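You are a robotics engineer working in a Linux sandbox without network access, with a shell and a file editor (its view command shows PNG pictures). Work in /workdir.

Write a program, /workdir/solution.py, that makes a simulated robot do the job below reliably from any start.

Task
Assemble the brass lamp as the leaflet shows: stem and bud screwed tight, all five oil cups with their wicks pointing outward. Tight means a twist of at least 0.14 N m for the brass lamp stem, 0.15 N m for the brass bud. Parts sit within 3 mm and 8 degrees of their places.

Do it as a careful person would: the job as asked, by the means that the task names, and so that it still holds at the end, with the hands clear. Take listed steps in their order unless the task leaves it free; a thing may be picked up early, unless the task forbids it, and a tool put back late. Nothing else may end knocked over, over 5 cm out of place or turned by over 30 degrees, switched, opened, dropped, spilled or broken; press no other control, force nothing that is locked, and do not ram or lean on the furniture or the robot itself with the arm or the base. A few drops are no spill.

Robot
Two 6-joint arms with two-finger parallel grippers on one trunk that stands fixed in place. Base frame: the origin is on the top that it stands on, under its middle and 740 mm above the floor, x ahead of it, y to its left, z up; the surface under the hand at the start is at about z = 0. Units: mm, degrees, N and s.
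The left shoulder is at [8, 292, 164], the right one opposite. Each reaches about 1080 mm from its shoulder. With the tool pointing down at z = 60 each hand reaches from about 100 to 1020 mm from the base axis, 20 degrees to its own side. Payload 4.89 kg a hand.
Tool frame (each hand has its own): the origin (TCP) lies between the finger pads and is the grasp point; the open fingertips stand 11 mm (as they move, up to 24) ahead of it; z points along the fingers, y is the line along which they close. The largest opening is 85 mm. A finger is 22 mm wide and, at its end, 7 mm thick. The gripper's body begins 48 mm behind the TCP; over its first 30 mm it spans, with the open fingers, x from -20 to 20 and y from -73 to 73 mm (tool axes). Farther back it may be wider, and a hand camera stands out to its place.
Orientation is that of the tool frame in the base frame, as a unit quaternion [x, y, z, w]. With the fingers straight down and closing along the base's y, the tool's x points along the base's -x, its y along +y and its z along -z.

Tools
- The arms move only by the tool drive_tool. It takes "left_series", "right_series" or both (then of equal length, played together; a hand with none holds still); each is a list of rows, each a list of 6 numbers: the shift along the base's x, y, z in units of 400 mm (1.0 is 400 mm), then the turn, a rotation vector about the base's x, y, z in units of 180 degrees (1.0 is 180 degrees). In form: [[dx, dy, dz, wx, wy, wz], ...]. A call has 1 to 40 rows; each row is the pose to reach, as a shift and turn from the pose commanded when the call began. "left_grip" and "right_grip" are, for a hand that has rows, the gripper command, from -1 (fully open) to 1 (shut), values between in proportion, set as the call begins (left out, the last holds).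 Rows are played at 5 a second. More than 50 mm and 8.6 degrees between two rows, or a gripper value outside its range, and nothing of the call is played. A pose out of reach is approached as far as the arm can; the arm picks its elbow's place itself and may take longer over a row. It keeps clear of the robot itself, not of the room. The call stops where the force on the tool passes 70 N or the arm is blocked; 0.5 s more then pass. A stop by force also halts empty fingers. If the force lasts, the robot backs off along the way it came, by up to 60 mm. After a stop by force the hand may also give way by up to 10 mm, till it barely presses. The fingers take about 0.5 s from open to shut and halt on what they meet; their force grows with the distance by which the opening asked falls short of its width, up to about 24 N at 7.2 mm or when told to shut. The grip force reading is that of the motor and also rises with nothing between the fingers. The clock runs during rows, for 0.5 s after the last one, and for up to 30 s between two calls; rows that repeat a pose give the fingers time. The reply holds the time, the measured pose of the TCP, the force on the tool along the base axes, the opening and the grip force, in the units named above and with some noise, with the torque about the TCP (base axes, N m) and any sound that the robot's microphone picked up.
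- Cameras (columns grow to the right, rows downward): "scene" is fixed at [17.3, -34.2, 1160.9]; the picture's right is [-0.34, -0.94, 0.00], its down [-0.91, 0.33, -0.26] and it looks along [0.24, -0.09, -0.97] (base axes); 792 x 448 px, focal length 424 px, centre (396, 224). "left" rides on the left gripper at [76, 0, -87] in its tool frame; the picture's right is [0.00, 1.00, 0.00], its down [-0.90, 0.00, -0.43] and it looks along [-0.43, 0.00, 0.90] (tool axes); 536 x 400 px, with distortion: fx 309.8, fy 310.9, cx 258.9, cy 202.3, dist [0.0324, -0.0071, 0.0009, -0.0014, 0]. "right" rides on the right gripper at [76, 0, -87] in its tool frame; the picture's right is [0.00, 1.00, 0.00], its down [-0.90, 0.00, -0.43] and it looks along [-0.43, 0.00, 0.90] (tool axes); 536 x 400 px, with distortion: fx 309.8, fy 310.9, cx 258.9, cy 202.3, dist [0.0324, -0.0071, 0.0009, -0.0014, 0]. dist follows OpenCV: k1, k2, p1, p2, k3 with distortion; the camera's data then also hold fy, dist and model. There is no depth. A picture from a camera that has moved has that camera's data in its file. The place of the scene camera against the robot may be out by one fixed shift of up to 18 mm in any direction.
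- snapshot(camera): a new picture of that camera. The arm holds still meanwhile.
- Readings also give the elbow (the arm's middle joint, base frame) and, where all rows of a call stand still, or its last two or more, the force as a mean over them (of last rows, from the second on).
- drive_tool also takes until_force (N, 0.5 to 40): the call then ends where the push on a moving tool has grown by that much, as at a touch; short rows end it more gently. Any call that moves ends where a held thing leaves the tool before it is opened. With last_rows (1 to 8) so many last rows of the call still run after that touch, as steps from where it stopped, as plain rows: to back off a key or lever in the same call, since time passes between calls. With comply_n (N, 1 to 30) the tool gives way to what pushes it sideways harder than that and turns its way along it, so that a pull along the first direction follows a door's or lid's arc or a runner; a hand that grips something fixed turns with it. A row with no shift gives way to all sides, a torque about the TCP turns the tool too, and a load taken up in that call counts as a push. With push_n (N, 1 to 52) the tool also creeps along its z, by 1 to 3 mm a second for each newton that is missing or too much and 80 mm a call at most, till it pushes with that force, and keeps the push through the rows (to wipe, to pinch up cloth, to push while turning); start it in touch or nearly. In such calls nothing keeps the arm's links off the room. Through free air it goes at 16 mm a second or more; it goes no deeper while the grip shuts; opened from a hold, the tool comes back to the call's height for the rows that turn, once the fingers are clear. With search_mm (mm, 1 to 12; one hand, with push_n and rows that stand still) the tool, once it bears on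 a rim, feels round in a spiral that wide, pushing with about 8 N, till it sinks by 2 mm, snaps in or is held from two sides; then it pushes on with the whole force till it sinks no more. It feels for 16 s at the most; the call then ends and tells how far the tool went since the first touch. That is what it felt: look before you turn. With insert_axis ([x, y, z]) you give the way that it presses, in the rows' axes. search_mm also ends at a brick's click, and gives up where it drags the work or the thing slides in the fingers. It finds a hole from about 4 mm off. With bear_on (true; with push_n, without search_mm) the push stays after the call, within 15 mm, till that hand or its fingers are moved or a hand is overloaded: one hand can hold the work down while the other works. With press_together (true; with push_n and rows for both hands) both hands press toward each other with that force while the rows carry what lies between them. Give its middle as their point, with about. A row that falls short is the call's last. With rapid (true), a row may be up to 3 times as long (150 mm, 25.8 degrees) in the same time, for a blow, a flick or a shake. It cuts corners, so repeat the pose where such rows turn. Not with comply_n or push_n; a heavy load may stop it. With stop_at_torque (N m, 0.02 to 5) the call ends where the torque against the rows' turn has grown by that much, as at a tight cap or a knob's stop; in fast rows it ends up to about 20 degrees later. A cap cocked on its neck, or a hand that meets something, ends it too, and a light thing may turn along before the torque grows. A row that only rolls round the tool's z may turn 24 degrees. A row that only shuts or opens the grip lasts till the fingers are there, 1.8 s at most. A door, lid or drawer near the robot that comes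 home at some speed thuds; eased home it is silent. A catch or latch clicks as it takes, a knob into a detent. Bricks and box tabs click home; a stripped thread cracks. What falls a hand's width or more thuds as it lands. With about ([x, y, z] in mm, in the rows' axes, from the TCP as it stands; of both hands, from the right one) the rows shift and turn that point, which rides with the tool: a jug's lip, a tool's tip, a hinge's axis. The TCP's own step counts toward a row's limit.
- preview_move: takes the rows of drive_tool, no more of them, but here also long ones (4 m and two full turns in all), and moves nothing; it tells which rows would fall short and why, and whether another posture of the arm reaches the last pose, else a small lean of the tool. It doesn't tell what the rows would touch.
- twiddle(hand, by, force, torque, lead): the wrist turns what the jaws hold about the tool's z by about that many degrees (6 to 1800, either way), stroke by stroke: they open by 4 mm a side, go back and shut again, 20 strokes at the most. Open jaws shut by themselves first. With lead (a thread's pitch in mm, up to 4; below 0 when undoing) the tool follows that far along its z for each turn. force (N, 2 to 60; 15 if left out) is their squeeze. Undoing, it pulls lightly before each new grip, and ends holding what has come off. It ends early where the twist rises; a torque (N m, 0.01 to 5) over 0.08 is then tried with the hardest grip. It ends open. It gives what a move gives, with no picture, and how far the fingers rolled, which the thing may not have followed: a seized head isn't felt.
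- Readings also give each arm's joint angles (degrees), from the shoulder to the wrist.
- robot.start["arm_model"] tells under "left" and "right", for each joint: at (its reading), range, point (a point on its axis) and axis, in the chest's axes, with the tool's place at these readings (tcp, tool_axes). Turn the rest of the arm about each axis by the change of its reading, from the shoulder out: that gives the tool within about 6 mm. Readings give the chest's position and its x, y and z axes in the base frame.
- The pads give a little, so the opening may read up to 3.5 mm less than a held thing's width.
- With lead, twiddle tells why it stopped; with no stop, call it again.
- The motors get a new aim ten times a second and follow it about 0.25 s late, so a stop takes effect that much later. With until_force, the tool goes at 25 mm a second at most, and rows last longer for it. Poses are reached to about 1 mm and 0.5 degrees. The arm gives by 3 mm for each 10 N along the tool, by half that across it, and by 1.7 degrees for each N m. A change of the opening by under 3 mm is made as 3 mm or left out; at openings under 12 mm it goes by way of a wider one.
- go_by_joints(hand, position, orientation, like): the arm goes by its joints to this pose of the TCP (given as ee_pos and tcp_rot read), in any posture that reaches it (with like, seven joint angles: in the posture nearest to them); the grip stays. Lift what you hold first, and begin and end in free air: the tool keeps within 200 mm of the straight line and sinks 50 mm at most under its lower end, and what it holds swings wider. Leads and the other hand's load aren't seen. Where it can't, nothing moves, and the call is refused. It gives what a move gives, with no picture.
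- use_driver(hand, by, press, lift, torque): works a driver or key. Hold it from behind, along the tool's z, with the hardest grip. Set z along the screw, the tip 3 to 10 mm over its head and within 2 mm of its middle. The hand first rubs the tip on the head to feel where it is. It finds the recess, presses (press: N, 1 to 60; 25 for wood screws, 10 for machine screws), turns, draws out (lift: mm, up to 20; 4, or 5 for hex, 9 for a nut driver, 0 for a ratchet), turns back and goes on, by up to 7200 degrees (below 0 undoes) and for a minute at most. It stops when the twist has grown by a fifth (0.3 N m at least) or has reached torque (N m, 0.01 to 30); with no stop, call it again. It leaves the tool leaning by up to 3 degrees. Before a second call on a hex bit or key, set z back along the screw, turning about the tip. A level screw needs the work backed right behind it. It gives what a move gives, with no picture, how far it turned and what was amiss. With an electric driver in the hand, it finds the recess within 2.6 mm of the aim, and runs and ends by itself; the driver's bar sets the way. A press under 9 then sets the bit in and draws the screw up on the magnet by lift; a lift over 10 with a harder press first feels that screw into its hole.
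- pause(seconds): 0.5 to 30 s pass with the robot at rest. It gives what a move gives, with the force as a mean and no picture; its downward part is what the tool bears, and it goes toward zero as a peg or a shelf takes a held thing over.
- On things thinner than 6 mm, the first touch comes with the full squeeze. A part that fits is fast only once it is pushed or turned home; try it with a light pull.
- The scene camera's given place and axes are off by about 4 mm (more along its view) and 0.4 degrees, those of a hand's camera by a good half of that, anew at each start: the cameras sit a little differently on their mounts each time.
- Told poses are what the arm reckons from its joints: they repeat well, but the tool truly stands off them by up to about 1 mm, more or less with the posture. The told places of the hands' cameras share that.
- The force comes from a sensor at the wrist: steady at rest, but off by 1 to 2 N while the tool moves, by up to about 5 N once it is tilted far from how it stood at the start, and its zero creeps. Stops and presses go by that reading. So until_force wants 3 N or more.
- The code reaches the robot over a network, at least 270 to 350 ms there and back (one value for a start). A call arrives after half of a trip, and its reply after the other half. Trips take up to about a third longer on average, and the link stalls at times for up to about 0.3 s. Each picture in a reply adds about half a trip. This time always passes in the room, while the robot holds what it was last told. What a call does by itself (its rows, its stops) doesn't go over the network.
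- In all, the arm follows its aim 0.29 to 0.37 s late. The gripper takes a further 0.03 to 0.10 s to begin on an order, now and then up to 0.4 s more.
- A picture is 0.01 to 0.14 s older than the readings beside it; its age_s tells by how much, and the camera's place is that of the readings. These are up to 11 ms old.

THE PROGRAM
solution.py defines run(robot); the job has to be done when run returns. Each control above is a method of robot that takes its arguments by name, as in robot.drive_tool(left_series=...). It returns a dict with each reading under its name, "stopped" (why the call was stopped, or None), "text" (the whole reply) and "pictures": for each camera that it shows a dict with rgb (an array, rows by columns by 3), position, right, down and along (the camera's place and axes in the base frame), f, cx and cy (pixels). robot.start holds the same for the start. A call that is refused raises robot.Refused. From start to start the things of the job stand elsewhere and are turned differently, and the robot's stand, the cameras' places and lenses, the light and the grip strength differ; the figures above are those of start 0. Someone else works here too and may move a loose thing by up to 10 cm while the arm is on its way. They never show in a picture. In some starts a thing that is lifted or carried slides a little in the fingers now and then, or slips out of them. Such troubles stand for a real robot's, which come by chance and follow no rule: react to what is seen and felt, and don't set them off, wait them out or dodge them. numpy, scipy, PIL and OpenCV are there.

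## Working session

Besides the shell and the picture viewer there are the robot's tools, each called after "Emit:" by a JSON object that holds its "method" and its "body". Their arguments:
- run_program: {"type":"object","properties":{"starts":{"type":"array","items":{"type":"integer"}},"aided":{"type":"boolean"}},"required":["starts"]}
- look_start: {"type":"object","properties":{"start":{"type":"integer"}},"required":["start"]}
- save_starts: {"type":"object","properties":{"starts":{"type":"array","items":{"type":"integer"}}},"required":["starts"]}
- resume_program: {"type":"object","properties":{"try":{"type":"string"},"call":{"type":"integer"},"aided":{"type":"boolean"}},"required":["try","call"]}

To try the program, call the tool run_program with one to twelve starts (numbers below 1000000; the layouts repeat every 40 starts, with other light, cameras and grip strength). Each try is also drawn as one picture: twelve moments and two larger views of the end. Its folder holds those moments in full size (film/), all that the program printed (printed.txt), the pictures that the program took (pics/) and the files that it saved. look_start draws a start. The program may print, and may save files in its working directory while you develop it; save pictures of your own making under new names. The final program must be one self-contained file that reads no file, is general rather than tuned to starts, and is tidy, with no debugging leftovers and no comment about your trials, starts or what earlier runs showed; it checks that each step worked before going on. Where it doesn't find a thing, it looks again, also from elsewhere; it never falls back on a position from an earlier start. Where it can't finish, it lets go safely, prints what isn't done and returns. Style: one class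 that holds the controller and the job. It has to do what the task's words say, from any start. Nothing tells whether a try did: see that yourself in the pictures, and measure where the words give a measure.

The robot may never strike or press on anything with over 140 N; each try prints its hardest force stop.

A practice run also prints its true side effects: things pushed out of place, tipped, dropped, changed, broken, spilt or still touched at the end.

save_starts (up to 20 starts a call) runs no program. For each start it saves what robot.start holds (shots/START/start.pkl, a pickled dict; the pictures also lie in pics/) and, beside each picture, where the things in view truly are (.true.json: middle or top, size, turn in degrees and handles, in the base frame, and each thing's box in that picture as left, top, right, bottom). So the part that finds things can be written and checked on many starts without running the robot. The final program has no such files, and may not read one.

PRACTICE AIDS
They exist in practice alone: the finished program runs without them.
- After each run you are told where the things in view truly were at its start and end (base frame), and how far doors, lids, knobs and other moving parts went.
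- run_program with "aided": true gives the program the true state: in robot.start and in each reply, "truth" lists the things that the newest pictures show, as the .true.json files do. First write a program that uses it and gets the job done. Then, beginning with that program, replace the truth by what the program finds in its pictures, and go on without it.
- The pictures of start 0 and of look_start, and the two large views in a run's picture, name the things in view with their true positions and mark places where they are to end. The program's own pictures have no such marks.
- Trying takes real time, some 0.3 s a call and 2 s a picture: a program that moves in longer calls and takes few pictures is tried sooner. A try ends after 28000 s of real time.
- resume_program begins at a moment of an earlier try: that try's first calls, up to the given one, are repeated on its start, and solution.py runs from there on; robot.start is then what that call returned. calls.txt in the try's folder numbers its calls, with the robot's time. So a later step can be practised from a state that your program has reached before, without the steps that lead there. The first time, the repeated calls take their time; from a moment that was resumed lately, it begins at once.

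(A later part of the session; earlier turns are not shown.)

Emit:
{"method": "run_program", "body": {"starts": [213,214,215,216,217,218,219]}}

```text
start 213: the program ran to its end; ended at 1133 s after 294 calls; force stops 0; side effects: none; picture: runs/039_start213/film.png
truly, at the start (base frame, mm): brass lamp foot middle [295.0, -103.0, 24.0], turned -101.0 degrees; five-armed brass bracket middle [368.0, 238.0, 33.0], turned -93.0 degrees; brass oil cup middle [503.0, -424.0, 15.0], turned -99.0 degrees; brass oil cup middle [399.0, -527.0, 9.0], turned -45.0 degrees; brass oil cup middle [332.0, -370.0, 24.0], turned -91.0 degrees; brass oil cup middle [97.0, -188.0, 15.0], turned -155.0 degrees; brass lamp stem middle [240.0, 175.0, 80.0], turned -93.0 degrees; brass bud middle [246.0, 285.0, 42.0], turned -93.0 degrees; brass lamp leaflet middle [594.0, -86.0, 133.0], turned -89.0 degrees; oil cup board middle [336.0, -391.0, 10.0], turned -91.0 degrees
truly, at the end (base frame, mm): brass lamp foot middle [295.0, -102.0, 24.0], turned -107.0 degrees; five-armed brass bracket middle [292.0, -97.0, 134.0], turned -163.0 degrees; brass oil cup middle [353.0, -146.0, 145.0], turned 53.0 degrees; brass oil cup middle [222.0, -101.0, 145.0], turned -91.0 degrees; brass oil cup middle [271.0, -171.0, 145.0], turned -19.0 degrees; brass oil cup middle [353.0, -60.0, 145.0], turned 125.0 degrees; brass oil cup middle [273.0, -33.0, 145.0], turned -162.0 degrees; brass lamp stem middle [295.0, -102.0, 96.0], turned -126.0 degrees; brass bud middle [295.0, -102.0, 169.0], turned 94.0 degrees
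The lamp is assembled.

start 214: the program ran to its end; ended at 1709 s after 458 calls; force stops 0; side effects: none; picture: runs/039_start214/film.png
truly, at the start (base frame, mm): brass lamp foot middle [278.0, -30.0, 24.0], turned -86.0 degrees; five-armed brass bracket middle [301.0, 233.0, 33.0], turned -83.0 degrees; brass oil cup middle [126.0, -25.0, 15.0], turned -57.0 degrees; brass oil cup middle [82.0, -272.0, 15.0], turned 61.0 degrees; brass oil cup middle [275.0, -295.0, 24.0], turned -90.0 degrees; brass oil cup middle [520.0, -280.0, 15.0], turned 125.0 degrees; brass oil cup middle [399.0, -118.0, 15.0], turned -92.0 degrees; brass lamp stem middle [186.0, 149.0, 80.0], turned -83.0 degrees; brass bud middle [173.0, 259.0, 42.0], turned -83.0 degrees; brass lamp leaflet middle [558.0, 10.0, 133.0], turned -88.0 degrees; oil cup board middle [280.0, -315.0, 10.0], turned -90.0 degrees; stem board middle [262.0, 229.0, 16.0], turned -83.0 degrees
truly, at the end (base frame, mm): brass lamp foot middle [276.0, -29.0, 24.0], turned -88.0 degrees; five-armed brass bracket middle [270.0, -30.0, 134.0], turned -90.0 degrees; brass oil cup middle [255.0, 39.0, 145.0], turned -161.0 degrees; brass oil cup middle [335.0, -72.0, 145.0], turned 54.0 degrees; brass oil cup middle [254.0, -99.0, 145.0], turned -18.0 degrees; brass oil cup middle [336.0, 13.0, 145.0], turned 125.0 degrees; brass oil cup middle [203.0, -29.0, 145.0], turned -91.0 degrees; brass lamp stem middle [276.0, -29.0, 96.0], turned -86.0 degrees; brass bud middle [276.0, -29.0, 169.0], turned 128.0 degrees
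The lamp is assembled.

start 215: the program ran to its end; ended at 1656 s after 526 calls; force stops 0; side effects: none; picture: runs/039_start215/film.png
truly, at the start (base frame, mm): brass lamp foot middle [288.0, -30.0, 24.0], turned -92.0 degrees; five-armed brass bracket middle [343.0, 252.0, 33.0], turned -104.0 degrees; brass oil cup middle [149.0, -143.0, 15.0], turned -37.0 degrees; brass oil cup middle [302.0, -177.0, 9.0], turned -104.0 degrees; brass oil cup middle [326.0, -295.0, 24.0], turned -90.0 degrees; brass oil cup middle [400.0, -451.0, 9.0], turned -29.0 degrees; brass oil cup middle [411.0, -345.0, 24.0], turned -90.0 degrees; brass lamp stem middle [206.0, 214.0, 80.0], turned -104.0 degrees; brass bud middle [232.0, 321.0, 42.0], turned -104.0 degrees; brass lamp leaflet middle [615.0, 9.0, 133.0], turned -89.0 degrees; oil cup board middle [330.0, -315.0, 10.0], turned -90.0 degrees; stem board middle [305.0, 261.0, 16.0], turned -104.0 degrees
truly, at the end (base frame, mm): brass lamp foot middle [289.0, -27.0, 24.0], turned -93.0 degrees; five-armed brass bracket middle [284.0, -27.0, 134.0], turned -89.0 degrees; brass oil cup middle [267.0, -96.0, 145.0], turned -18.0 degrees; brass oil cup middle [217.0, -28.0, 145.0], turned -89.0 degrees; brass oil cup middle [348.0, -69.0, 145.0], turned 55.0 degrees; brass oil cup middle [347.0, 17.0, 145.0], turned 127.0 degrees; brass oil cup middle [266.0, 41.0, 145.0], turned -160.0 degrees; brass lamp stem middle [289.0, -27.0, 96.0], turned -60.0 degrees; brass bud middle [289.0, -27.0, 169.0], turned 125.0 degrees
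The lamp is assembled.

start 216: the program ran to its end; ended at 1450 s after 415 calls; force stops 0; side effects: none; picture: runs/039_start216/film.png
truly, at the start (base frame, mm): brass lamp foot middle [292.0, 49.0, 24.0], turned -79.0 degrees; five-armed brass bracket middle [339.0, 349.0, 33.0], turned -78.0 degrees; brass oil cup middle [58.0, -130.0, 15.0], turned -28.0 degrees; brass oil cup middle [232.0, -128.0, 15.0], turned -12.0 degrees; brass oil cup middle [326.0, -245.0, 24.0], turned -90.0 degrees; brass oil cup middle [420.0, -84.0, 15.0], turned -1.0 degrees; brass oil cup middle [497.0, -363.0, 9.0], turned 35.0 degrees; brass lamp stem middle [231.0, 255.0, 80.0], turned -78.0 degrees; brass bud middle [209.0, 363.0, 42.0], turned -78.0 degrees; brass lamp leaflet middle [601.0, 58.0, 133.0], turned -88.0 degrees; stem board middle [300.0, 341.0, 16.0], turned -78.0 degrees; oil cup board middle [330.0, -265.0, 10.0], turned -90.0 degrees
truly, at the end (base frame, mm): brass lamp foot middle [291.0, 50.0, 24.0], turned -81.0 degrees; five-armed brass bracket middle [289.0, 56.0, 134.0], turned -167.0 degrees; brass oil cup middle [352.0, 87.0, 145.0], turned 122.0 degrees; brass oil cup middle [262.0, -17.0, 145.0], turned -22.0 degrees; brass oil cup middle [218.0, 56.0, 145.0], turned -94.0 degrees; brass oil cup middle [345.0, 2.0, 145.0], turned 49.0 degrees; brass oil cup middle [273.0, 120.0, 145.0], turned -166.0 degrees; brass lamp stem middle [291.0, 50.0, 96.0], turned -107.0 degrees; brass bud middle [291.0, 50.0, 169.0], turned -102.0 degrees
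The lamp is assembled.

start 217: the program ran to its end; ended at 1368 s after 367 calls; force stops 0; side effects: none; picture: runs/039_start217/film.png
truly, at the start (base frame, mm): brass lamp foot middle [280.0, -19.0, 24.0], turned -95.0 degrees; five-armed brass bracket middle [343.0, 286.0, 33.0], turned -99.0 degrees; brass oil cup middle [159.0, -355.0, 9.0], turned -114.0 degrees; brass oil cup middle [326.0, -283.0, 24.0], turned -90.0 degrees; brass oil cup middle [321.0, -150.0, 9.0], turned -148.0 degrees; brass oil cup middle [518.0, -275.0, 15.0], turned -5.0 degrees; brass lamp stem middle [209.0, 235.0, 80.0], turned -99.0 degrees; brass bud middle [226.0, 344.0, 42.0], turned -99.0 degrees; brass lamp leaflet middle [606.0, 6.0, 133.0], turned -90.0 degrees; oil cup board middle [331.0, -303.0, 10.0], turned -90.0 degrees
truly, at the end (base frame, mm): brass lamp foot middle [280.0, -17.0, 24.0], turned -104.0 degrees; five-armed brass bracket middle [279.0, -11.0, 134.0], turned -164.0 degrees; brass oil cup middle [256.0, -85.0, 145.0], turned -19.0 degrees; brass oil cup middle [341.0, 24.0, 145.0], turned 125.0 degrees; brass oil cup middle [260.0, 52.0, 145.0], turned -163.0 degrees; brass oil cup middle [208.0, -15.0, 145.0], turned -91.0 degrees; brass oil cup middle [338.0, -61.0, 145.0], turned 53.0 degrees; brass lamp stem middle [280.0, -17.0, 96.0], turned -151.0 degrees; brass bud middle [280.0, -17.0, 169.0], turned -151.0 degrees
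The lamp is assembled.

start 218: the program ran to its end; ended at 1094 s after 295 calls; force stops 0; side effects: none; picture: runs/039_start218/film.png
truly, at the start (base frame, mm): brass lamp foot middle [327.0, -18.0, 24.0], turned -69.0 degrees; five-armed brass bracket middle [348.0, 277.0, 33.0], turned -84.0 degrees; brass oil cup middle [97.0, -201.0, 15.0], turned -13.0 degrees; brass oil cup middle [181.0, -78.0, 15.0], turned 78.0 degrees; brass oil cup middle [326.0, -295.0, 24.0], turned -90.0 degrees; brass oil cup middle [492.0, -293.0, 15.0], turned -78.0 degrees; brass oil cup middle [389.0, -459.0, 9.0], turned -32.0 degrees; brass lamp stem middle [231.0, 195.0, 80.0], turned -84.0 degrees; brass bud middle [220.0, 304.0, 42.0], turned -84.0 degrees; brass lamp leaflet middle [588.0, -11.0, 133.0], turned -90.0 degrees; oil cup board middle [330.0, -315.0, 10.0], turned -90.0 degrees; stem board middle [309.0, 273.0, 16.0], turned -84.0 degrees
truly, at the end (base frame, mm): brass lamp foot middle [326.0, -17.0, 24.0], turned -70.0 degrees; five-armed brass bracket middle [323.0, -12.0, 134.0], turned -160.0 degrees; brass oil cup middle [305.0, -87.0, 145.0], turned -16.0 degrees; brass oil cup middle [383.0, 27.0, 145.0], turned 128.0 degrees; brass oil cup middle [253.0, -20.0, 145.0], turned -89.0 degrees; brass oil cup middle [385.0, -59.0, 145.0], turned 54.0 degrees; brass oil cup middle [301.0, 51.0, 145.0], turned -158.0 degrees; brass lamp stem middle [326.0, -17.0, 96.0], turned -115.0 degrees; brass bud middle [326.0, -17.0, 169.0], turned -145.0 degrees
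The lamp is assembled.

start 219: the program ran to its end; ended at 1312 s after 379 calls; force stops 0; side effects: none; picture: runs/039_start219/film.png
truly, at the start (base frame, mm): brass lamp foot middle [289.0, 205.0, 24.0], turned -91.0 degrees; five-armed brass bracket middle [357.0, 477.0, 33.0], turned -92.0 degrees; brass oil cup middle [325.0, 36.0, 15.0], turned -52.0 degrees; brass oil cup middle [105.0, -165.0, 15.0], turned -170.0 degrees; brass oil cup middle [325.0, -95.0, 24.0], turned -90.0 degrees; brass oil cup middle [522.0, -105.0, 15.0], turned 41.0 degrees; brass oil cup middle [84.0, 120.0, 15.0], turned 138.0 degrees; stem board middle [318.0, 479.0, 16.0], turned -92.0 degrees; oil cup board middle [330.0, -115.0, 10.0], turned -90.0 degrees; brass lamp leaflet middle [598.0, 181.0, 133.0], turned -90.0 degrees
truly, at the end (base frame, mm): brass lamp foot middle [287.0, 205.0, 24.0], turned -100.0 degrees; five-armed brass bracket middle [286.0, 211.0, 134.0], turned -164.0 degrees; brass oil cup middle [263.0, 136.0, 145.0], turned -21.0 degrees; brass oil cup middle [348.0, 245.0, 145.0], turned 124.0 degrees; brass oil cup middle [215.0, 208.0, 145.0], turned -92.0 degrees; brass oil cup middle [345.0, 160.0, 145.0], turned 53.0 degrees; brass oil cup middle [268.0, 274.0, 145.0], turned -164.0 degrees; brass lamp stem middle [287.0, 205.0, 96.0], turned -130.0 degrees; brass bud middle [287.0, 205.0, 169.0], turned 154.0 degrees
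The lamp is assembled.
```

```bash
cd /workdir && cat > dev/sheet.py <<'EOF'
import sys,glob,cv2,numpy as np
run=sys.argv[1]; a,b=int(sys.argv[2]),int(sys.argv[3]); w=int(sys.argv[4]) if len(sys.argv)>4 else 165
T=[float(l.split()[1]) for l in open(f'/workdir/runs/{run}/calls.txt') if 'snapshot' in l]
F=[f for f in sorted(glob.glob(f'/workdir/runs/{run}/pics/*.png'),key=lambda f:int(f.split('/')[-1].split('_')[0])) if '/000_' not in f]
ims=[]
for f,t in list(zip(F,T))[a:b]:
    im=cv2.resize(cv2.imread(f),(w,w*3//4),interpolation=cv2.INTER_AREA); n=f.split('/')[-1]
    cv2.putText(im,'%s %.0fs %s'%(n.split('_')[0],t,n.split('_')[1][0]),(2,12),0,0.42,(0,0,255),1); ims.append(im)
c=2000//w
while len(ims)%c: ims.append(0*ims[0])
cv2.imwrite(sys.argv[5] if len(sys.argv)>5 else '/tmp/sheet.png',np.vstack([np.hstack(ims[i:i+c]) for i in range(0,len(ims),c)]));print(len(F),len(T))
EOF
python3 dev/sheet.py 039_start214 14 200 165 /tmp/s1.png; python3 dev/sheet.py 039_start215 14 200 165 /tmp/s2.png
```

```text
137 137
123 123
```

View /tmp/s1.png

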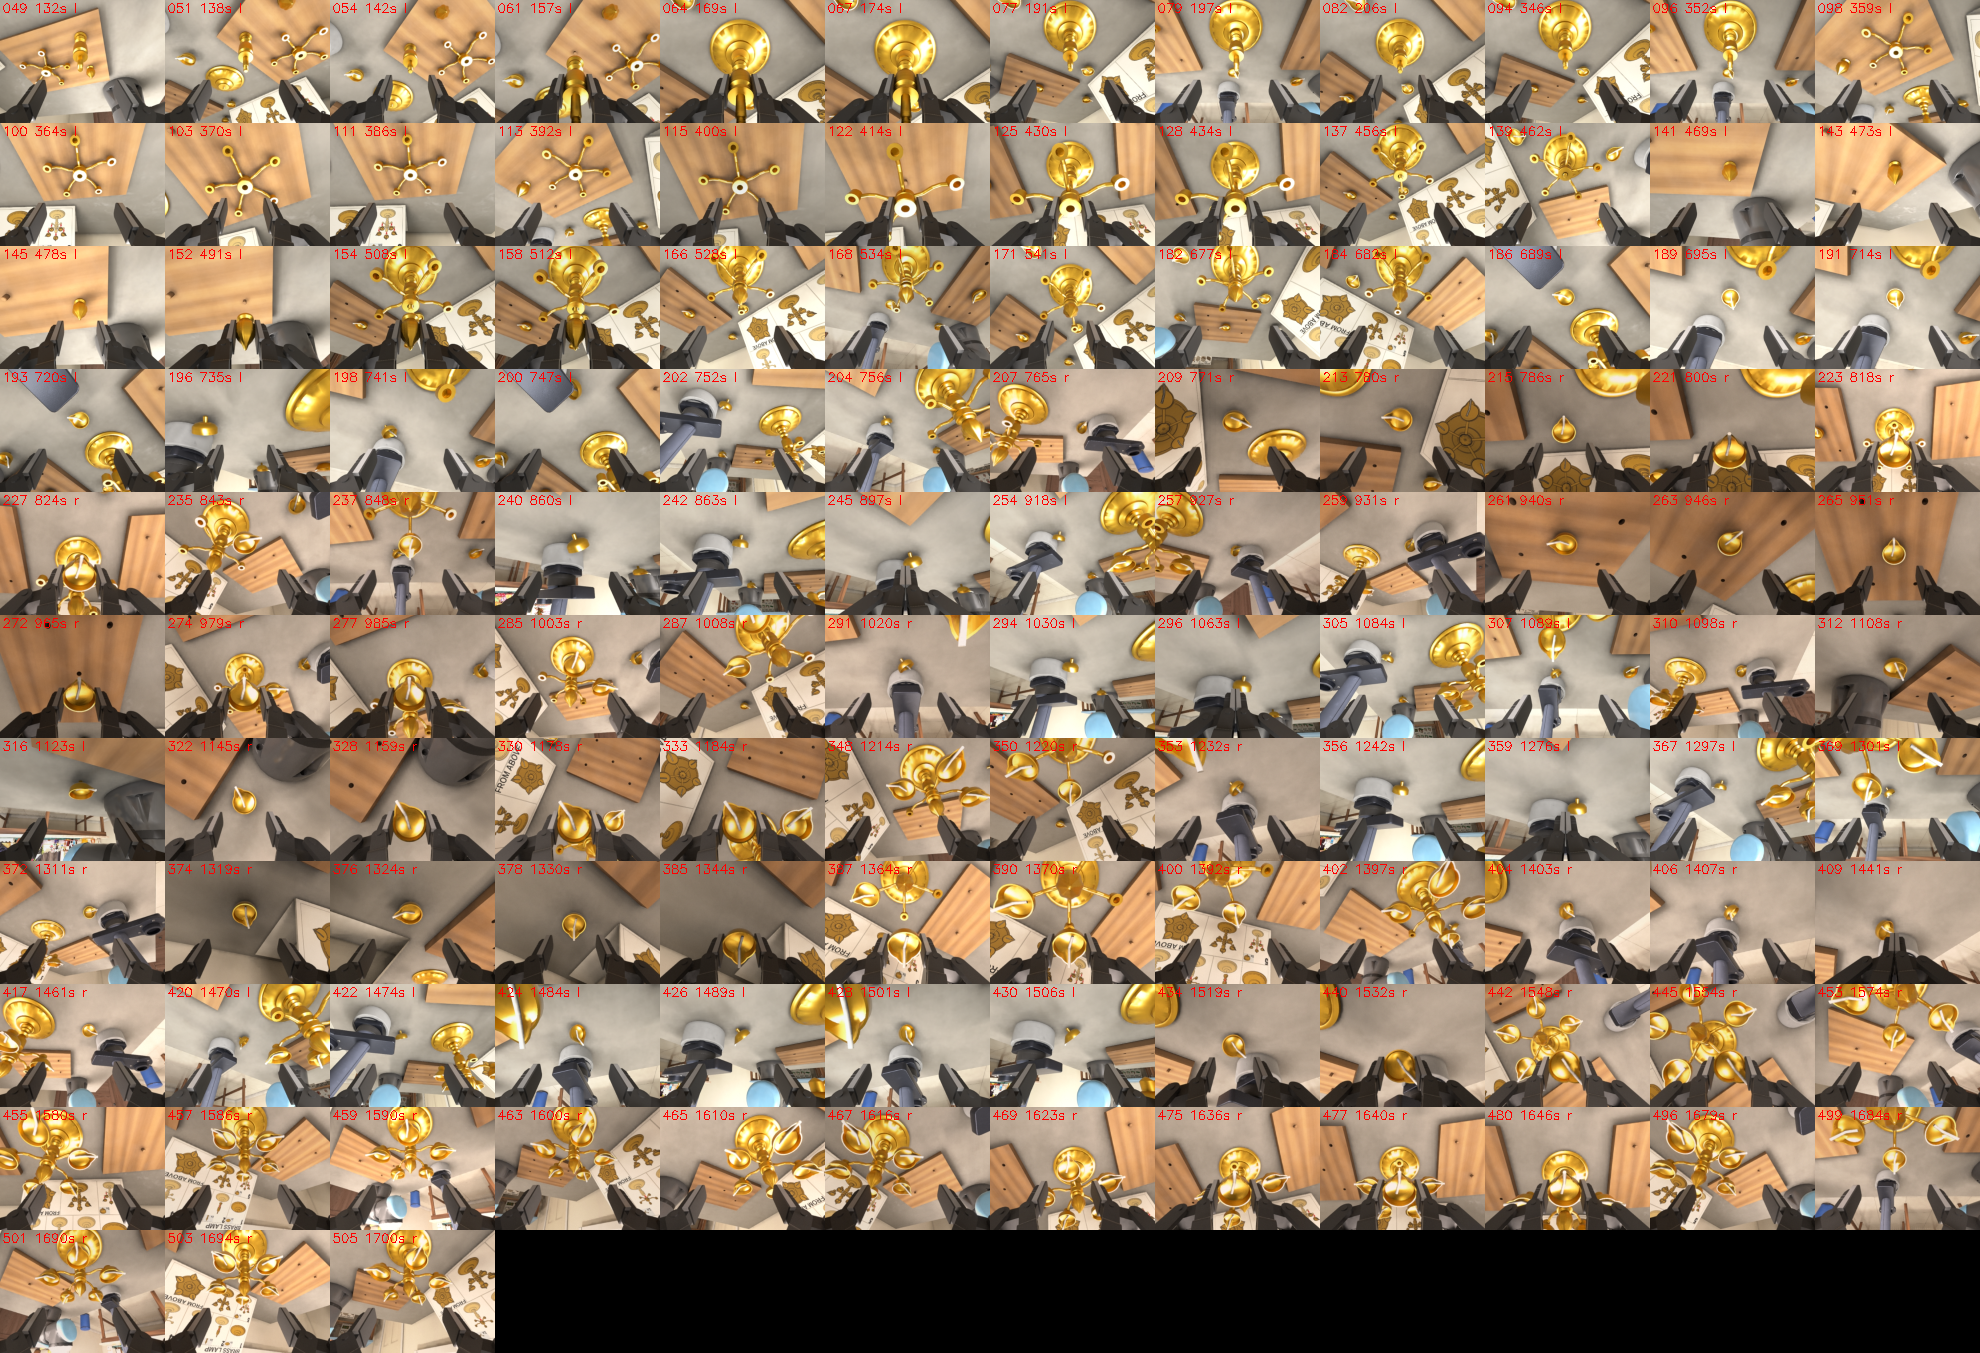

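View /tmp/s2.png

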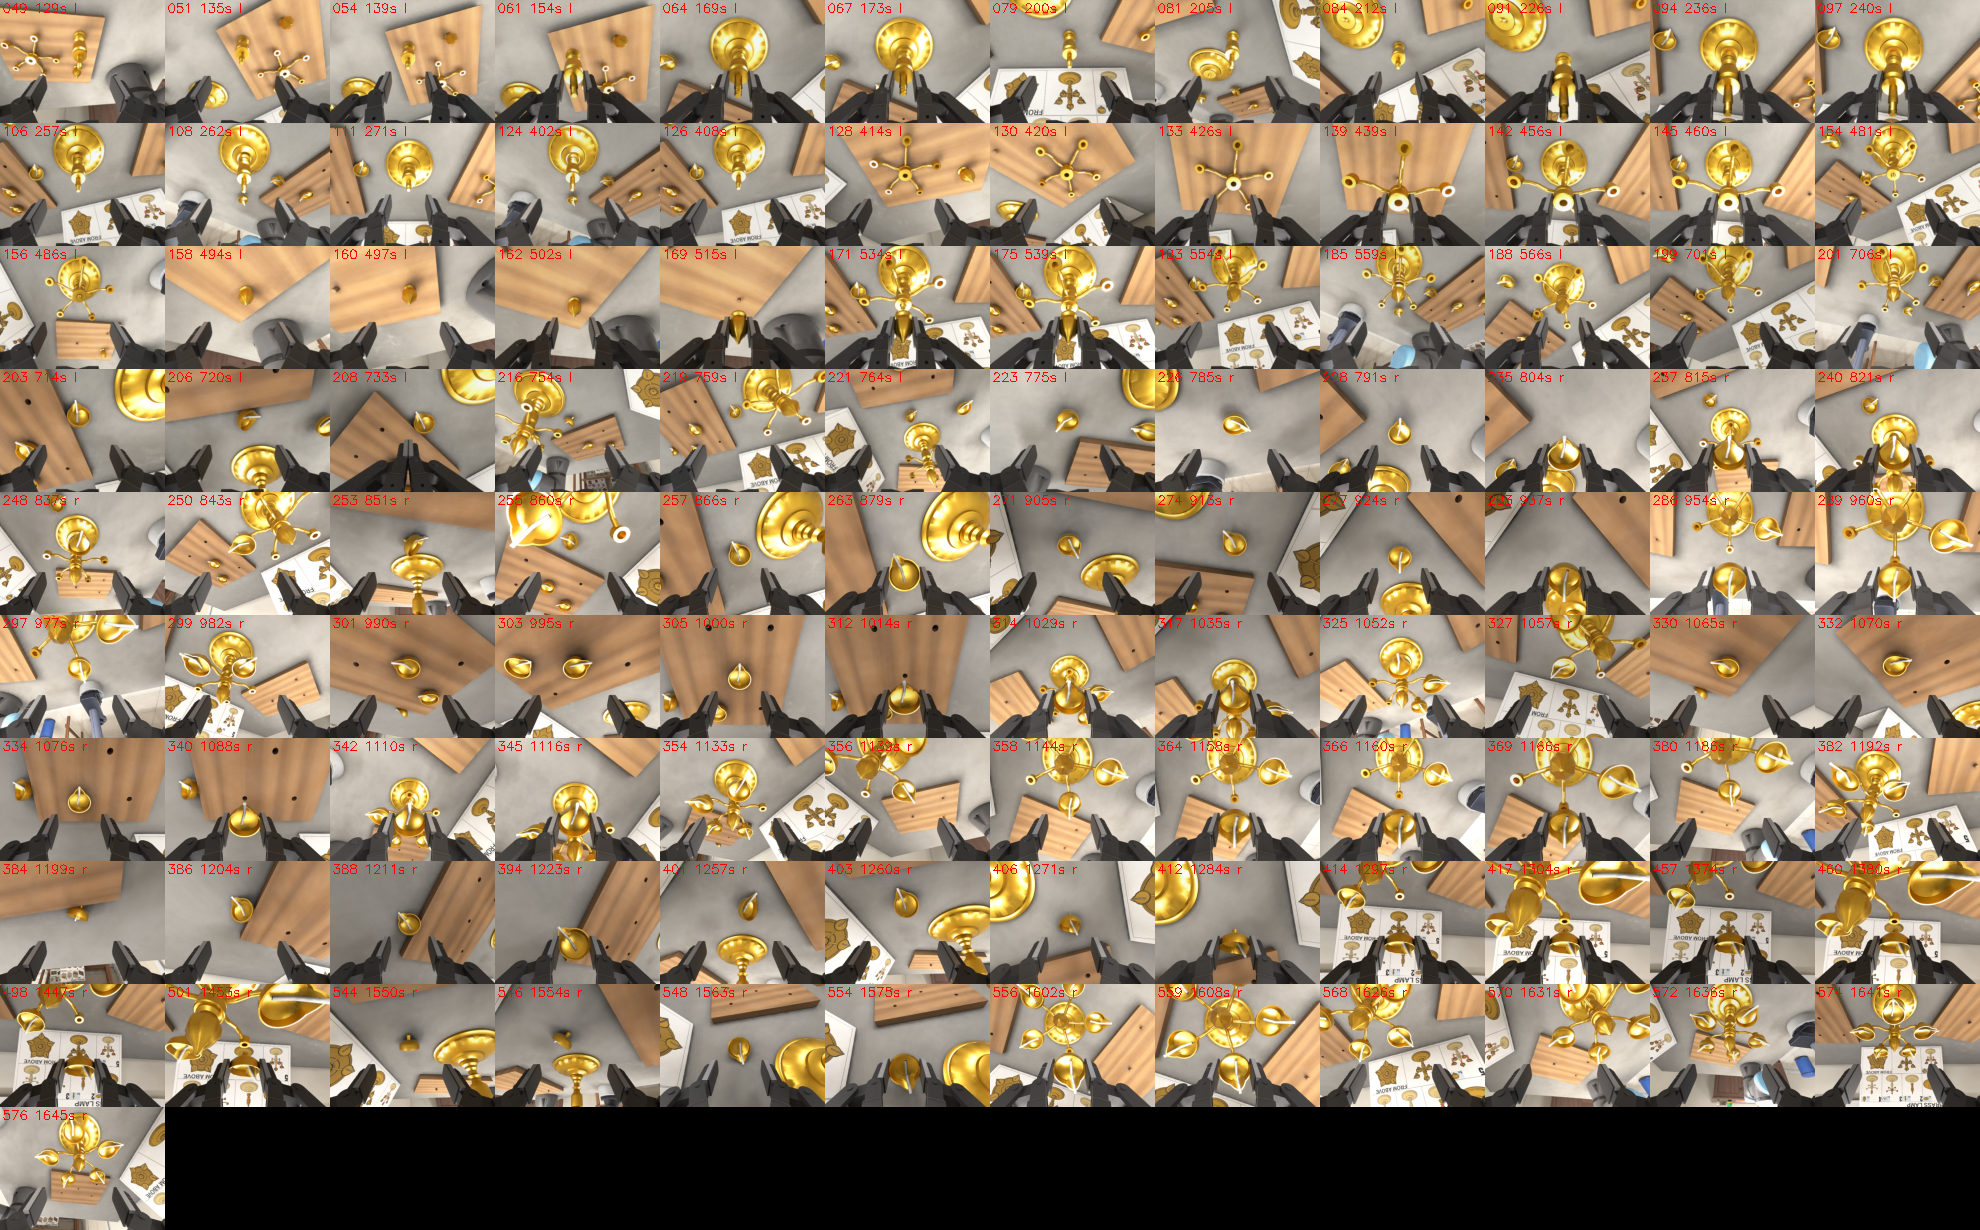

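```bash
cd /workdir && cat > dev/big.py <<'EOF'
import sys,glob,cv2,numpy as np
ims=[]
for a in sys.argv[1:]:
    run,ns=a.split(':')
    for n in ns.split(','):
        im=cv2.imread(glob.glob(f'/workdir/runs/{run}/pics/{int(n):03d}_*.png')[0]); im=cv2.resize(im,(500,373),interpolation=cv2.INTER_AREA); cv2.putText(im,n,(5,20),0,0.7,(0,0,255),2); ims.append(im)
while len(ims)%4: ims.append(0*ims[0])
cv2.imwrite('/tmp/a.png',np.vstack([np.hstack(ims[i:i+4]) for i in range(0,len(ims),4)]))
EOF
python3 dev/big.py 039_start214:240,245,296,359,409 039_start215:67,406,412,414,417,460,501
```

```text
(no output)
```

View /tmp/a.png

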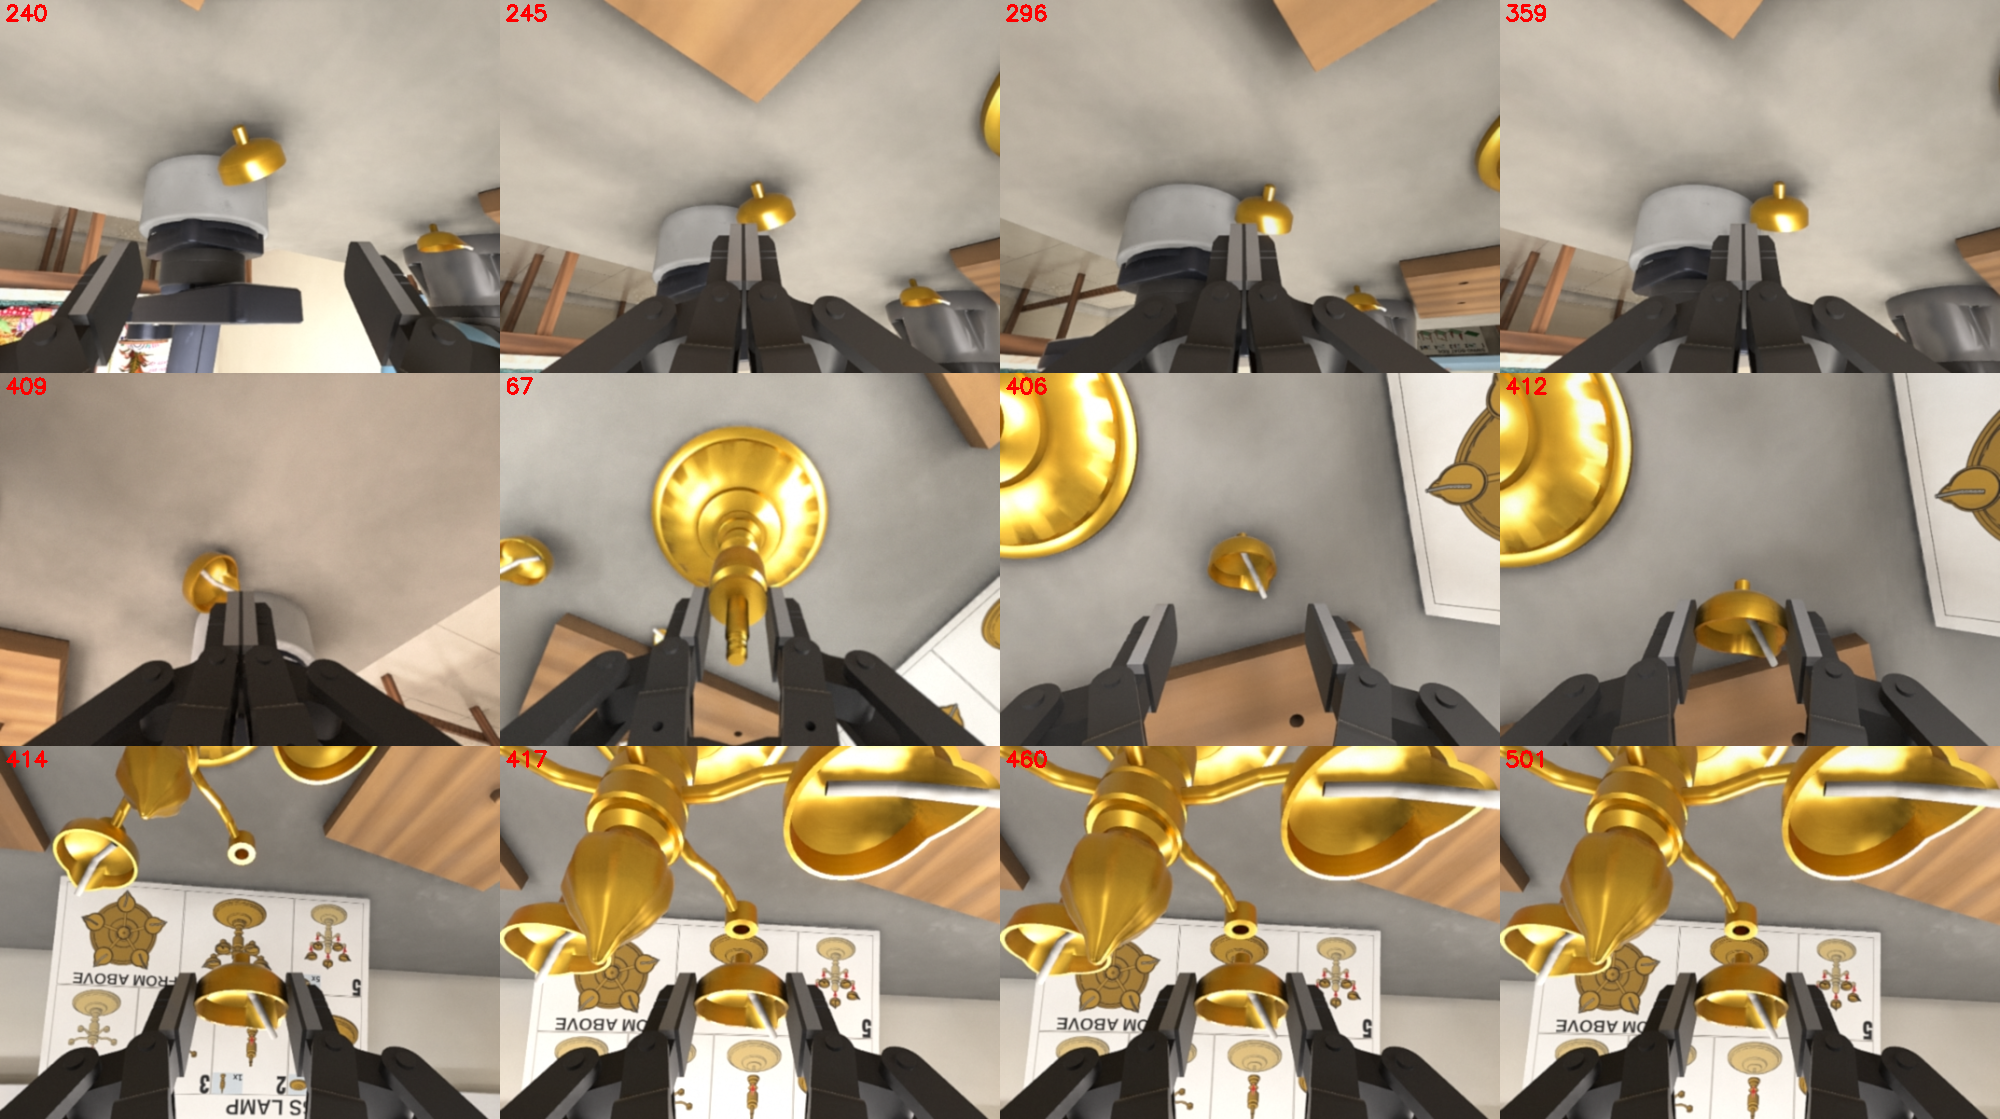

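Emit:
{"method": "run_program", "body": {"starts": [220,221,222,223,224,225,226]}}

```text
start 220: the program ran to its end; ended at 1423 s after 386 calls; force stops 0; side effects: none; picture: runs/040_start220/film.png
truly, at the start (base frame, mm): brass lamp foot middle [274.0, 80.0, 24.0], turned -91.0 degrees; five-armed brass bracket middle [352.0, 389.0, 33.0], turned -92.0 degrees; brass oil cup middle [177.0, -363.0, 9.0], turned -8.0 degrees; brass oil cup middle [165.0, -202.0, 15.0], turned 105.0 degrees; brass oil cup middle [321.0, -230.0, 24.0], turned -86.0 degrees; brass oil cup middle [403.0, -175.0, 24.0], turned -86.0 degrees; brass oil cup middle [371.0, -94.0, 15.0], turned -18.0 degrees; brass lamp stem middle [226.0, 323.0, 80.0], turned -92.0 degrees; brass bud middle [229.0, 433.0, 42.0], turned -92.0 degrees; brass lamp leaflet middle [611.0, 42.0, 133.0], turned -91.0 degrees; oil cup board middle [327.0, -250.0, 10.0], turned -86.0 degrees
truly, at the end (base frame, mm): brass lamp foot middle [272.0, 81.0, 24.0], turned -104.0 degrees; five-armed brass bracket middle [266.0, 82.0, 134.0], turned -92.0 degrees; brass oil cup middle [251.0, 152.0, 145.0], turned -164.0 degrees; brass oil cup middle [331.0, 122.0, 145.0], turned 124.0 degrees; brass oil cup middle [199.0, 84.0, 145.0], turned -91.0 degrees; brass oil cup middle [329.0, 37.0, 145.0], turned 52.0 degrees; brass oil cup middle [248.0, 13.0, 145.0], turned -22.0 degrees; brass lamp stem middle [272.0, 81.0, 96.0], turned -138.0 degrees; brass bud middle [272.0, 81.0, 169.0], turned 157.0 degrees
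The lamp is assembled.

start 221: the program ran to its end; ended at 1166 s after 341 calls; force stops 0; side effects: none; picture: runs/040_start221/film.png
truly, at the start (base frame, mm): brass lamp foot middle [313.0, 5.0, 24.0], turned -92.0 degrees; five-armed brass bracket middle [353.0, 239.0, 33.0], turned -93.0 degrees; brass oil cup middle [349.0, -133.0, 15.0], turned 48.0 degrees; brass oil cup middle [183.0, -46.0, 15.0], turned 156.0 degrees; brass oil cup middle [302.0, -331.0, 24.0], turned -81.0 degrees; brass oil cup middle [449.0, 48.0, 15.0], turned 10.0 degrees; brass lamp stem middle [226.0, 175.0, 80.0], turned -93.0 degrees; brass bud middle [231.0, 285.0, 42.0], turned -93.0 degrees; brass lamp leaflet middle [597.0, -5.0, 133.0], turned -92.0 degrees; oil cup board middle [310.0, -350.0, 10.0], turned -81.0 degrees; stem board middle [314.0, 241.0, 16.0], turned -93.0 degrees
truly, at the end (base frame, mm): brass lamp foot middle [313.0, 7.0, 24.0], turned -94.0 degrees; five-armed brass bracket middle [311.0, 12.0, 134.0], turned -162.0 degrees; brass oil cup middle [372.0, 49.0, 145.0], turned 128.0 degrees; brass oil cup middle [290.0, 75.0, 145.0], turned -161.0 degrees; brass oil cup middle [290.0, -62.0, 145.0], turned -18.0 degrees; brass oil cup middle [372.0, -36.0, 145.0], turned 54.0 degrees; brass oil cup middle [240.0, 7.0, 145.0], turned -91.0 degrees; brass lamp stem middle [313.0, 7.0, 96.0], turned -97.0 degrees; brass bud middle [313.0, 7.0, 169.0], turned 161.0 degrees
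The lamp is assembled.

start 222: the program ran to its end; ended at 1176 s after 325 calls; force stops 0; side effects: none; picture: runs/040_start222/film.png
truly, at the start (base frame, mm): brass lamp foot middle [268.0, -150.0, 24.0], turned -110.0 degrees; five-armed brass bracket middle [341.0, 200.0, 33.0], turned -82.0 degrees; brass oil cup middle [439.0, -228.0, 15.0], turned 42.0 degrees; brass oil cup middle [181.0, -472.0, 14.0], turned 137.0 degrees; brass oil cup middle [328.0, -394.0, 24.0], turned -89.0 degrees; brass oil cup middle [51.0, -240.0, 15.0], turned -61.0 degrees; brass oil cup middle [491.0, -441.0, 15.0], turned -69.0 degrees; brass lamp stem middle [228.0, 113.0, 80.0], turned -82.0 degrees; brass bud middle [212.0, 222.0, 42.0], turned -82.0 degrees; brass lamp leaflet middle [598.0, -114.0, 133.0], turned -89.0 degrees; oil cup board middle [333.0, -414.0, 10.0], turned -89.0 degrees; stem board middle [302.0, 194.0, 16.0], turned -82.0 degrees
truly, at the end (base frame, mm): brass lamp foot middle [267.0, -150.0, 24.0], turned -115.0 degrees; five-armed brass bracket middle [261.0, -150.0, 134.0], turned -91.0 degrees; brass oil cup middle [326.0, -108.0, 145.0], turned 125.0 degrees; brass oil cup middle [246.0, -81.0, 145.0], turned -163.0 degrees; brass oil cup middle [195.0, -148.0, 145.0], turned -92.0 degrees; brass oil cup middle [243.0, -218.0, 145.0], turned -20.0 degrees; brass oil cup middle [325.0, -193.0, 145.0], turned 53.0 degrees; brass lamp stem middle [267.0, -150.0, 96.0], turned -118.0 degrees; brass bud middle [267.0, -150.0, 169.0], turned 78.0 degrees
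The lamp is assembled.

start 223: the program ran to its end; ended at 1139 s after 325 calls; force stops 0; side effects: none; picture: runs/040_start223/film.png
truly, at the start (base frame, mm): brass lamp foot middle [321.0, 76.0, 24.0], turned -74.0 degrees; five-armed brass bracket middle [365.0, 325.0, 33.0], turned -95.0 degrees; brass oil cup middle [176.0, 107.0, 15.0], turned 71.0 degrees; brass oil cup middle [271.0, -337.0, 15.0], turned 161.0 degrees; brass oil cup middle [300.0, -186.0, 24.0], turned -97.0 degrees; brass oil cup middle [456.0, -305.0, 9.0], turned 77.0 degrees; brass oil cup middle [392.0, -63.0, 12.0], turned -71.0 degrees; brass lamp stem middle [235.0, 267.0, 80.0], turned -95.0 degrees; brass bud middle [246.0, 377.0, 42.0], turned -95.0 degrees; brass lamp leaflet middle [610.0, 64.0, 133.0], turned -92.0 degrees; stem board middle [326.0, 329.0, 16.0], turned -95.0 degrees; oil cup board middle [302.0, -206.0, 10.0], turned -97.0 degrees
truly, at the end (base frame, mm): brass lamp foot middle [320.0, 77.0, 24.0], turned -84.0 degrees; five-armed brass bracket middle [318.0, 83.0, 134.0], turned -164.0 degrees; brass oil cup middle [380.0, 118.0, 145.0], turned 124.0 degrees; brass oil cup middle [300.0, 147.0, 145.0], turned -161.0 degrees; brass oil cup middle [248.0, 80.0, 145.0], turned -91.0 degrees; brass oil cup middle [296.0, 10.0, 145.0], turned -20.0 degrees; brass oil cup middle [378.0, 33.0, 145.0], turned 50.0 degrees; brass lamp stem middle [320.0, 77.0, 96.0], turned -137.0 degrees; brass bud middle [320.0, 77.0, 169.0], turned 174.0 degrees
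The lamp is assembled.

start 224: the program ran to its end; ended at 1126 s after 295 calls; force stops 0; side effects: none; picture: runs/040_start224/film.png
truly, at the start (base frame, mm): brass lamp foot middle [311.0, -67.0, 24.0], turned -88.0 degrees; five-armed brass bracket middle [345.0, 235.0, 33.0], turned -77.0 degrees; brass oil cup middle [201.0, -223.0, 10.0], turned 138.0 degrees; brass oil cup middle [326.0, -346.0, 24.0], turned -89.0 degrees; brass oil cup middle [366.0, -224.0, 9.0], turned 160.0 degrees; brass oil cup middle [500.0, -442.0, 9.0], turned 106.0 degrees; brass lamp stem middle [240.0, 139.0, 80.0], turned -77.0 degrees; brass bud middle [215.0, 246.0, 42.0], turned -77.0 degrees; brass lamp leaflet middle [601.0, -114.0, 133.0], turned -90.0 degrees; stem board middle [307.0, 226.0, 16.0], turned -77.0 degrees; oil cup board middle [331.0, -366.0, 10.0], turned -89.0 degrees
truly, at the end (base frame, mm): brass lamp foot middle [310.0, -65.0, 24.0], turned -88.0 degrees; five-armed brass bracket middle [304.0, -64.0, 134.0], turned -91.0 degrees; brass oil cup middle [369.0, -22.0, 145.0], turned 126.0 degrees; brass oil cup middle [368.0, -108.0, 145.0], turned 54.0 degrees; brass oil cup middle [287.0, -134.0, 145.0], turned -18.0 degrees; brass oil cup middle [288.0, 5.0, 145.0], turned -163.0 degrees; brass oil cup middle [238.0, -64.0, 145.0], turned -90.0 degrees; brass lamp stem middle [310.0, -65.0, 96.0], turned -76.0 degrees; brass bud middle [310.0, -65.0, 169.0], turned 176.0 degrees
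The lamp is assembled.

start 225: the program ran to its end; ended at 1575 s after 423 calls; force stops 0; side effects: none; picture: runs/040_start225/film.png
truly, at the start (base frame, mm): brass lamp foot middle [278.0, -10.0, 24.0], turned -57.0 degrees; five-armed brass bracket middle [344.0, 344.0, 33.0], turned -89.0 degrees; brass oil cup middle [463.0, -406.0, 15.0], turned -2.0 degrees; brass oil cup middle [167.0, -257.0, 9.0], turned -157.0 degrees; brass oil cup middle [321.0, -242.0, 24.0], turned -88.0 degrees; brass oil cup middle [489.0, -239.0, 9.0], turned 67.0 degrees; brass oil cup middle [168.0, -366.0, 9.0], turned -111.0 degrees; brass lamp stem middle [221.0, 272.0, 80.0], turned -89.0 degrees; brass bud middle [219.0, 382.0, 42.0], turned -89.0 degrees; brass lamp leaflet middle [601.0, 48.0, 133.0], turned -88.0 degrees; oil cup board middle [326.0, -262.0, 10.0], turned -88.0 degrees
truly, at the end (base frame, mm): brass lamp foot middle [278.0, -9.0, 24.0], turned -59.0 degrees; five-armed brass bracket middle [276.0, -3.0, 134.0], turned -163.0 degrees; brass oil cup middle [336.0, -52.0, 145.0], turned 57.0 degrees; brass oil cup middle [205.0, -7.0, 145.0], turned -92.0 degrees; brass oil cup middle [254.0, -77.0, 145.0], turned -19.0 degrees; brass oil cup middle [337.0, 32.0, 145.0], turned 125.0 degrees; brass oil cup middle [257.0, 61.0, 145.0], turned -163.0 degrees; brass lamp stem middle [278.0, -9.0, 96.0], turned -116.0 degrees; brass bud middle [278.0, -9.0, 169.0], turned -107.0 degrees
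The lamp is assembled.

start 226: the program ran to its end; ended at 1523 s after 410 calls; force stops 0; side effects: none; picture: runs/040_start226/film.png
truly, at the start (base frame, mm): brass lamp foot middle [287.0, -25.0, 24.0], turned -84.0 degrees; five-armed brass bracket middle [331.0, 249.0, 33.0], turned -96.0 degrees; brass oil cup middle [132.0, -94.0, 15.0], turned -179.0 degrees; brass oil cup middle [316.0, -298.0, 24.0], turned -94.0 degrees; brass oil cup middle [417.0, 18.0, 15.0], turned 52.0 degrees; brass oil cup middle [308.0, -168.0, 11.0], turned 106.0 degrees; brass lamp stem middle [201.0, 191.0, 80.0], turned -96.0 degrees; brass bud middle [211.0, 301.0, 42.0], turned -96.0 degrees; brass lamp leaflet middle [604.0, -16.0, 133.0], turned -88.0 degrees; oil cup board middle [319.0, -318.0, 10.0], turned -94.0 degrees; stem board middle [292.0, 252.0, 16.0], turned -96.0 degrees
truly, at the end (base frame, mm): brass lamp foot middle [286.0, -23.0, 24.0], turned -93.0 degrees; five-armed brass bracket middle [284.0, -17.0, 134.0], turned -165.0 degrees; brass oil cup middle [267.0, 47.0, 145.0], turned -165.0 degrees; brass oil cup middle [213.0, -19.0, 145.0], turned -95.0 degrees; brass oil cup middle [260.0, -91.0, 145.0], turned -21.0 degrees; brass oil cup middle [343.0, -69.0, 145.0], turned 52.0 degrees; brass oil cup middle [347.0, 16.0, 145.0], turned 123.0 degrees; brass lamp stem middle [286.0, -23.0, 96.0], turned -139.0 degrees; brass bud middle [286.0, -23.0, 169.0], turned 87.0 degrees
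The lamp is assembled.
```

```bash
cd /workdir && cp solution.py /tmp/solution_040.py && cat > dev/ends.py <<'EOF'
import numpy as np
# start: foot xy, bracket turn, cups (x, y, turn); heights were 96/134/169/145 and stem, bud on the foot's axis in all
E={213:((295,-102),-163,[(353,-146,53),(222,-101,-91),(271,-171,-19),(353,-60,125),(273,-33,-162)]),
214:((276,-29),-90,[(255,39,-161),(335,-72,54),(254,-99,-18),(336,13,125),(203,-29,-91)]),
215:((289,-27),-89,[(267,-96,-18),(217,-28,-89),(348,-69,55),(347,17,127),(266,41,-160)]),
216:((291,50),-167,[(352,87,122),(262,-17,-22),(218,56,-94),(345,2,49),(273,120,-166)]),
217:((280,-17),-164,[(256,-85,-19),(341,24,125),(260,52,-163),(208,-15,-91),(338,-61,53)]),
218:((326,-17),-160,[(305,-87,-16),(383,27,128),(253,-20,-89),(385,-59,54),(301,51,-158)]),
219:((287,205),-164,[(263,136,-21),(348,245,124),(215,208,-92),(345,160,53),(268,274,-164)]),
220:((272,81),-92,[(251,152,-164),(331,122,124),(199,84,-91),(329,37,52),(248,13,-22)]),
221:((313,7),-162,[(372,49,128),(290,75,-161),(290,-62,-18),(372,-36,54),(240,7,-91)]),
222:((267,-150),-91,[(326,-108,125),(246,-81,-163),(195,-148,-92),(243,-218,-20),(325,-193,53)]),
223:((320,77),-164,[(380,118,124),(300,147,-161),(248,80,-91),(296,10,-20),(378,33,50)]),
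224:((310,-65),-91,[(369,-22,126),(368,-108,54),(287,-134,-18),(288,5,-163),(238,-64,-90)]),
225:((278,-9),-163,[(336,-52,57),(205,-7,-92),(254,-77,-19),(337,32,125),(257,61,-163)]),
226:((286,-23),-165,[(267,47,-165),(213,-19,-95),(260,-91,-21),(343,-69,52),(347,16,123)])}
for s,(f,b,cups) in E.items():
    D=[];A=[];K=set()
    for x,y,t in cups:
        k=round((np.degrees(np.arctan2(y-f[1],x-f[0]))-(b-90))/72); a=b-90+72*k; K.add(k%5)
        D.append(np.hypot(x-f[0]-72.5*np.cos(np.radians(a)),y-f[1]-72.5*np.sin(np.radians(a)))); A.append(abs((t-90-a+180)%360-180))
    print(s,'sockets',len(K),'worst %.1f mm %d deg'%(max(D),max(A)))
EOF
python3 dev/ends.py; for r in runs/039_* runs/040_*; do echo -n "$(basename $r):$(grep -c snapshot $r/calls.txt)/$(grep -c twiddle $r/calls.txt) "; done
for s in 039_start216 039_start217 039_start219 040_start220 040_start225 040_start226; do python3 dev/sheet.py $s 14 200 132 /tmp/$s.png; done
python3 -c "
import cv2,numpy as np
for o,rs in (('s1',('039_start216','039_start217')),('s2',('039_start219','040_start220')),('s3',('040_start225','040_start226'))):
    a,b=[cv2.imread('/tmp/%s.png'%r) for r in rs]; cv2.imwrite('/tmp/%s.png'%o,np.vstack([a,255+0*a[:12],b]))"
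```

```text
213 sockets 5 worst 1.4 mm 1 deg
214 sockets 5 worst 1.7 mm 1 deg
215 sockets 5 worst 0.9 mm 1 deg
216 sockets 5 worst 1.8 mm 1 deg
217 sockets 5 worst 1.1 mm 1 deg
218 sockets 5 worst 1.8 mm 2 deg
219 sockets 5 worst 1.2 mm 1 deg
220 sockets 5 worst 1.7 mm 2 deg
221 sockets 5 worst 1.1 mm 2 deg
222 sockets 5 worst 0.9 mm 1 deg
223 sockets 5 worst 1.4 mm 3 deg
224 sockets 5 worst 1.5 mm 1 deg
225 sockets 5 worst 0.9 mm 4 deg
226 sockets 5 worst 0.8 mm 2 deg
039_start213:87/6 039_start214:137/6 039_start215:123/6 039_start216:122/6 039_start217:100/6 039_start218:89/6 039_start219:114/6 040_start220:108/6 040_start221:93/6 040_start222:91/6 040_start223:90/6 040_start224:87/6 040_start225:118/6 040_start226:116/6 122 122
100 100
114 114
108 108
118 118
116 116
```

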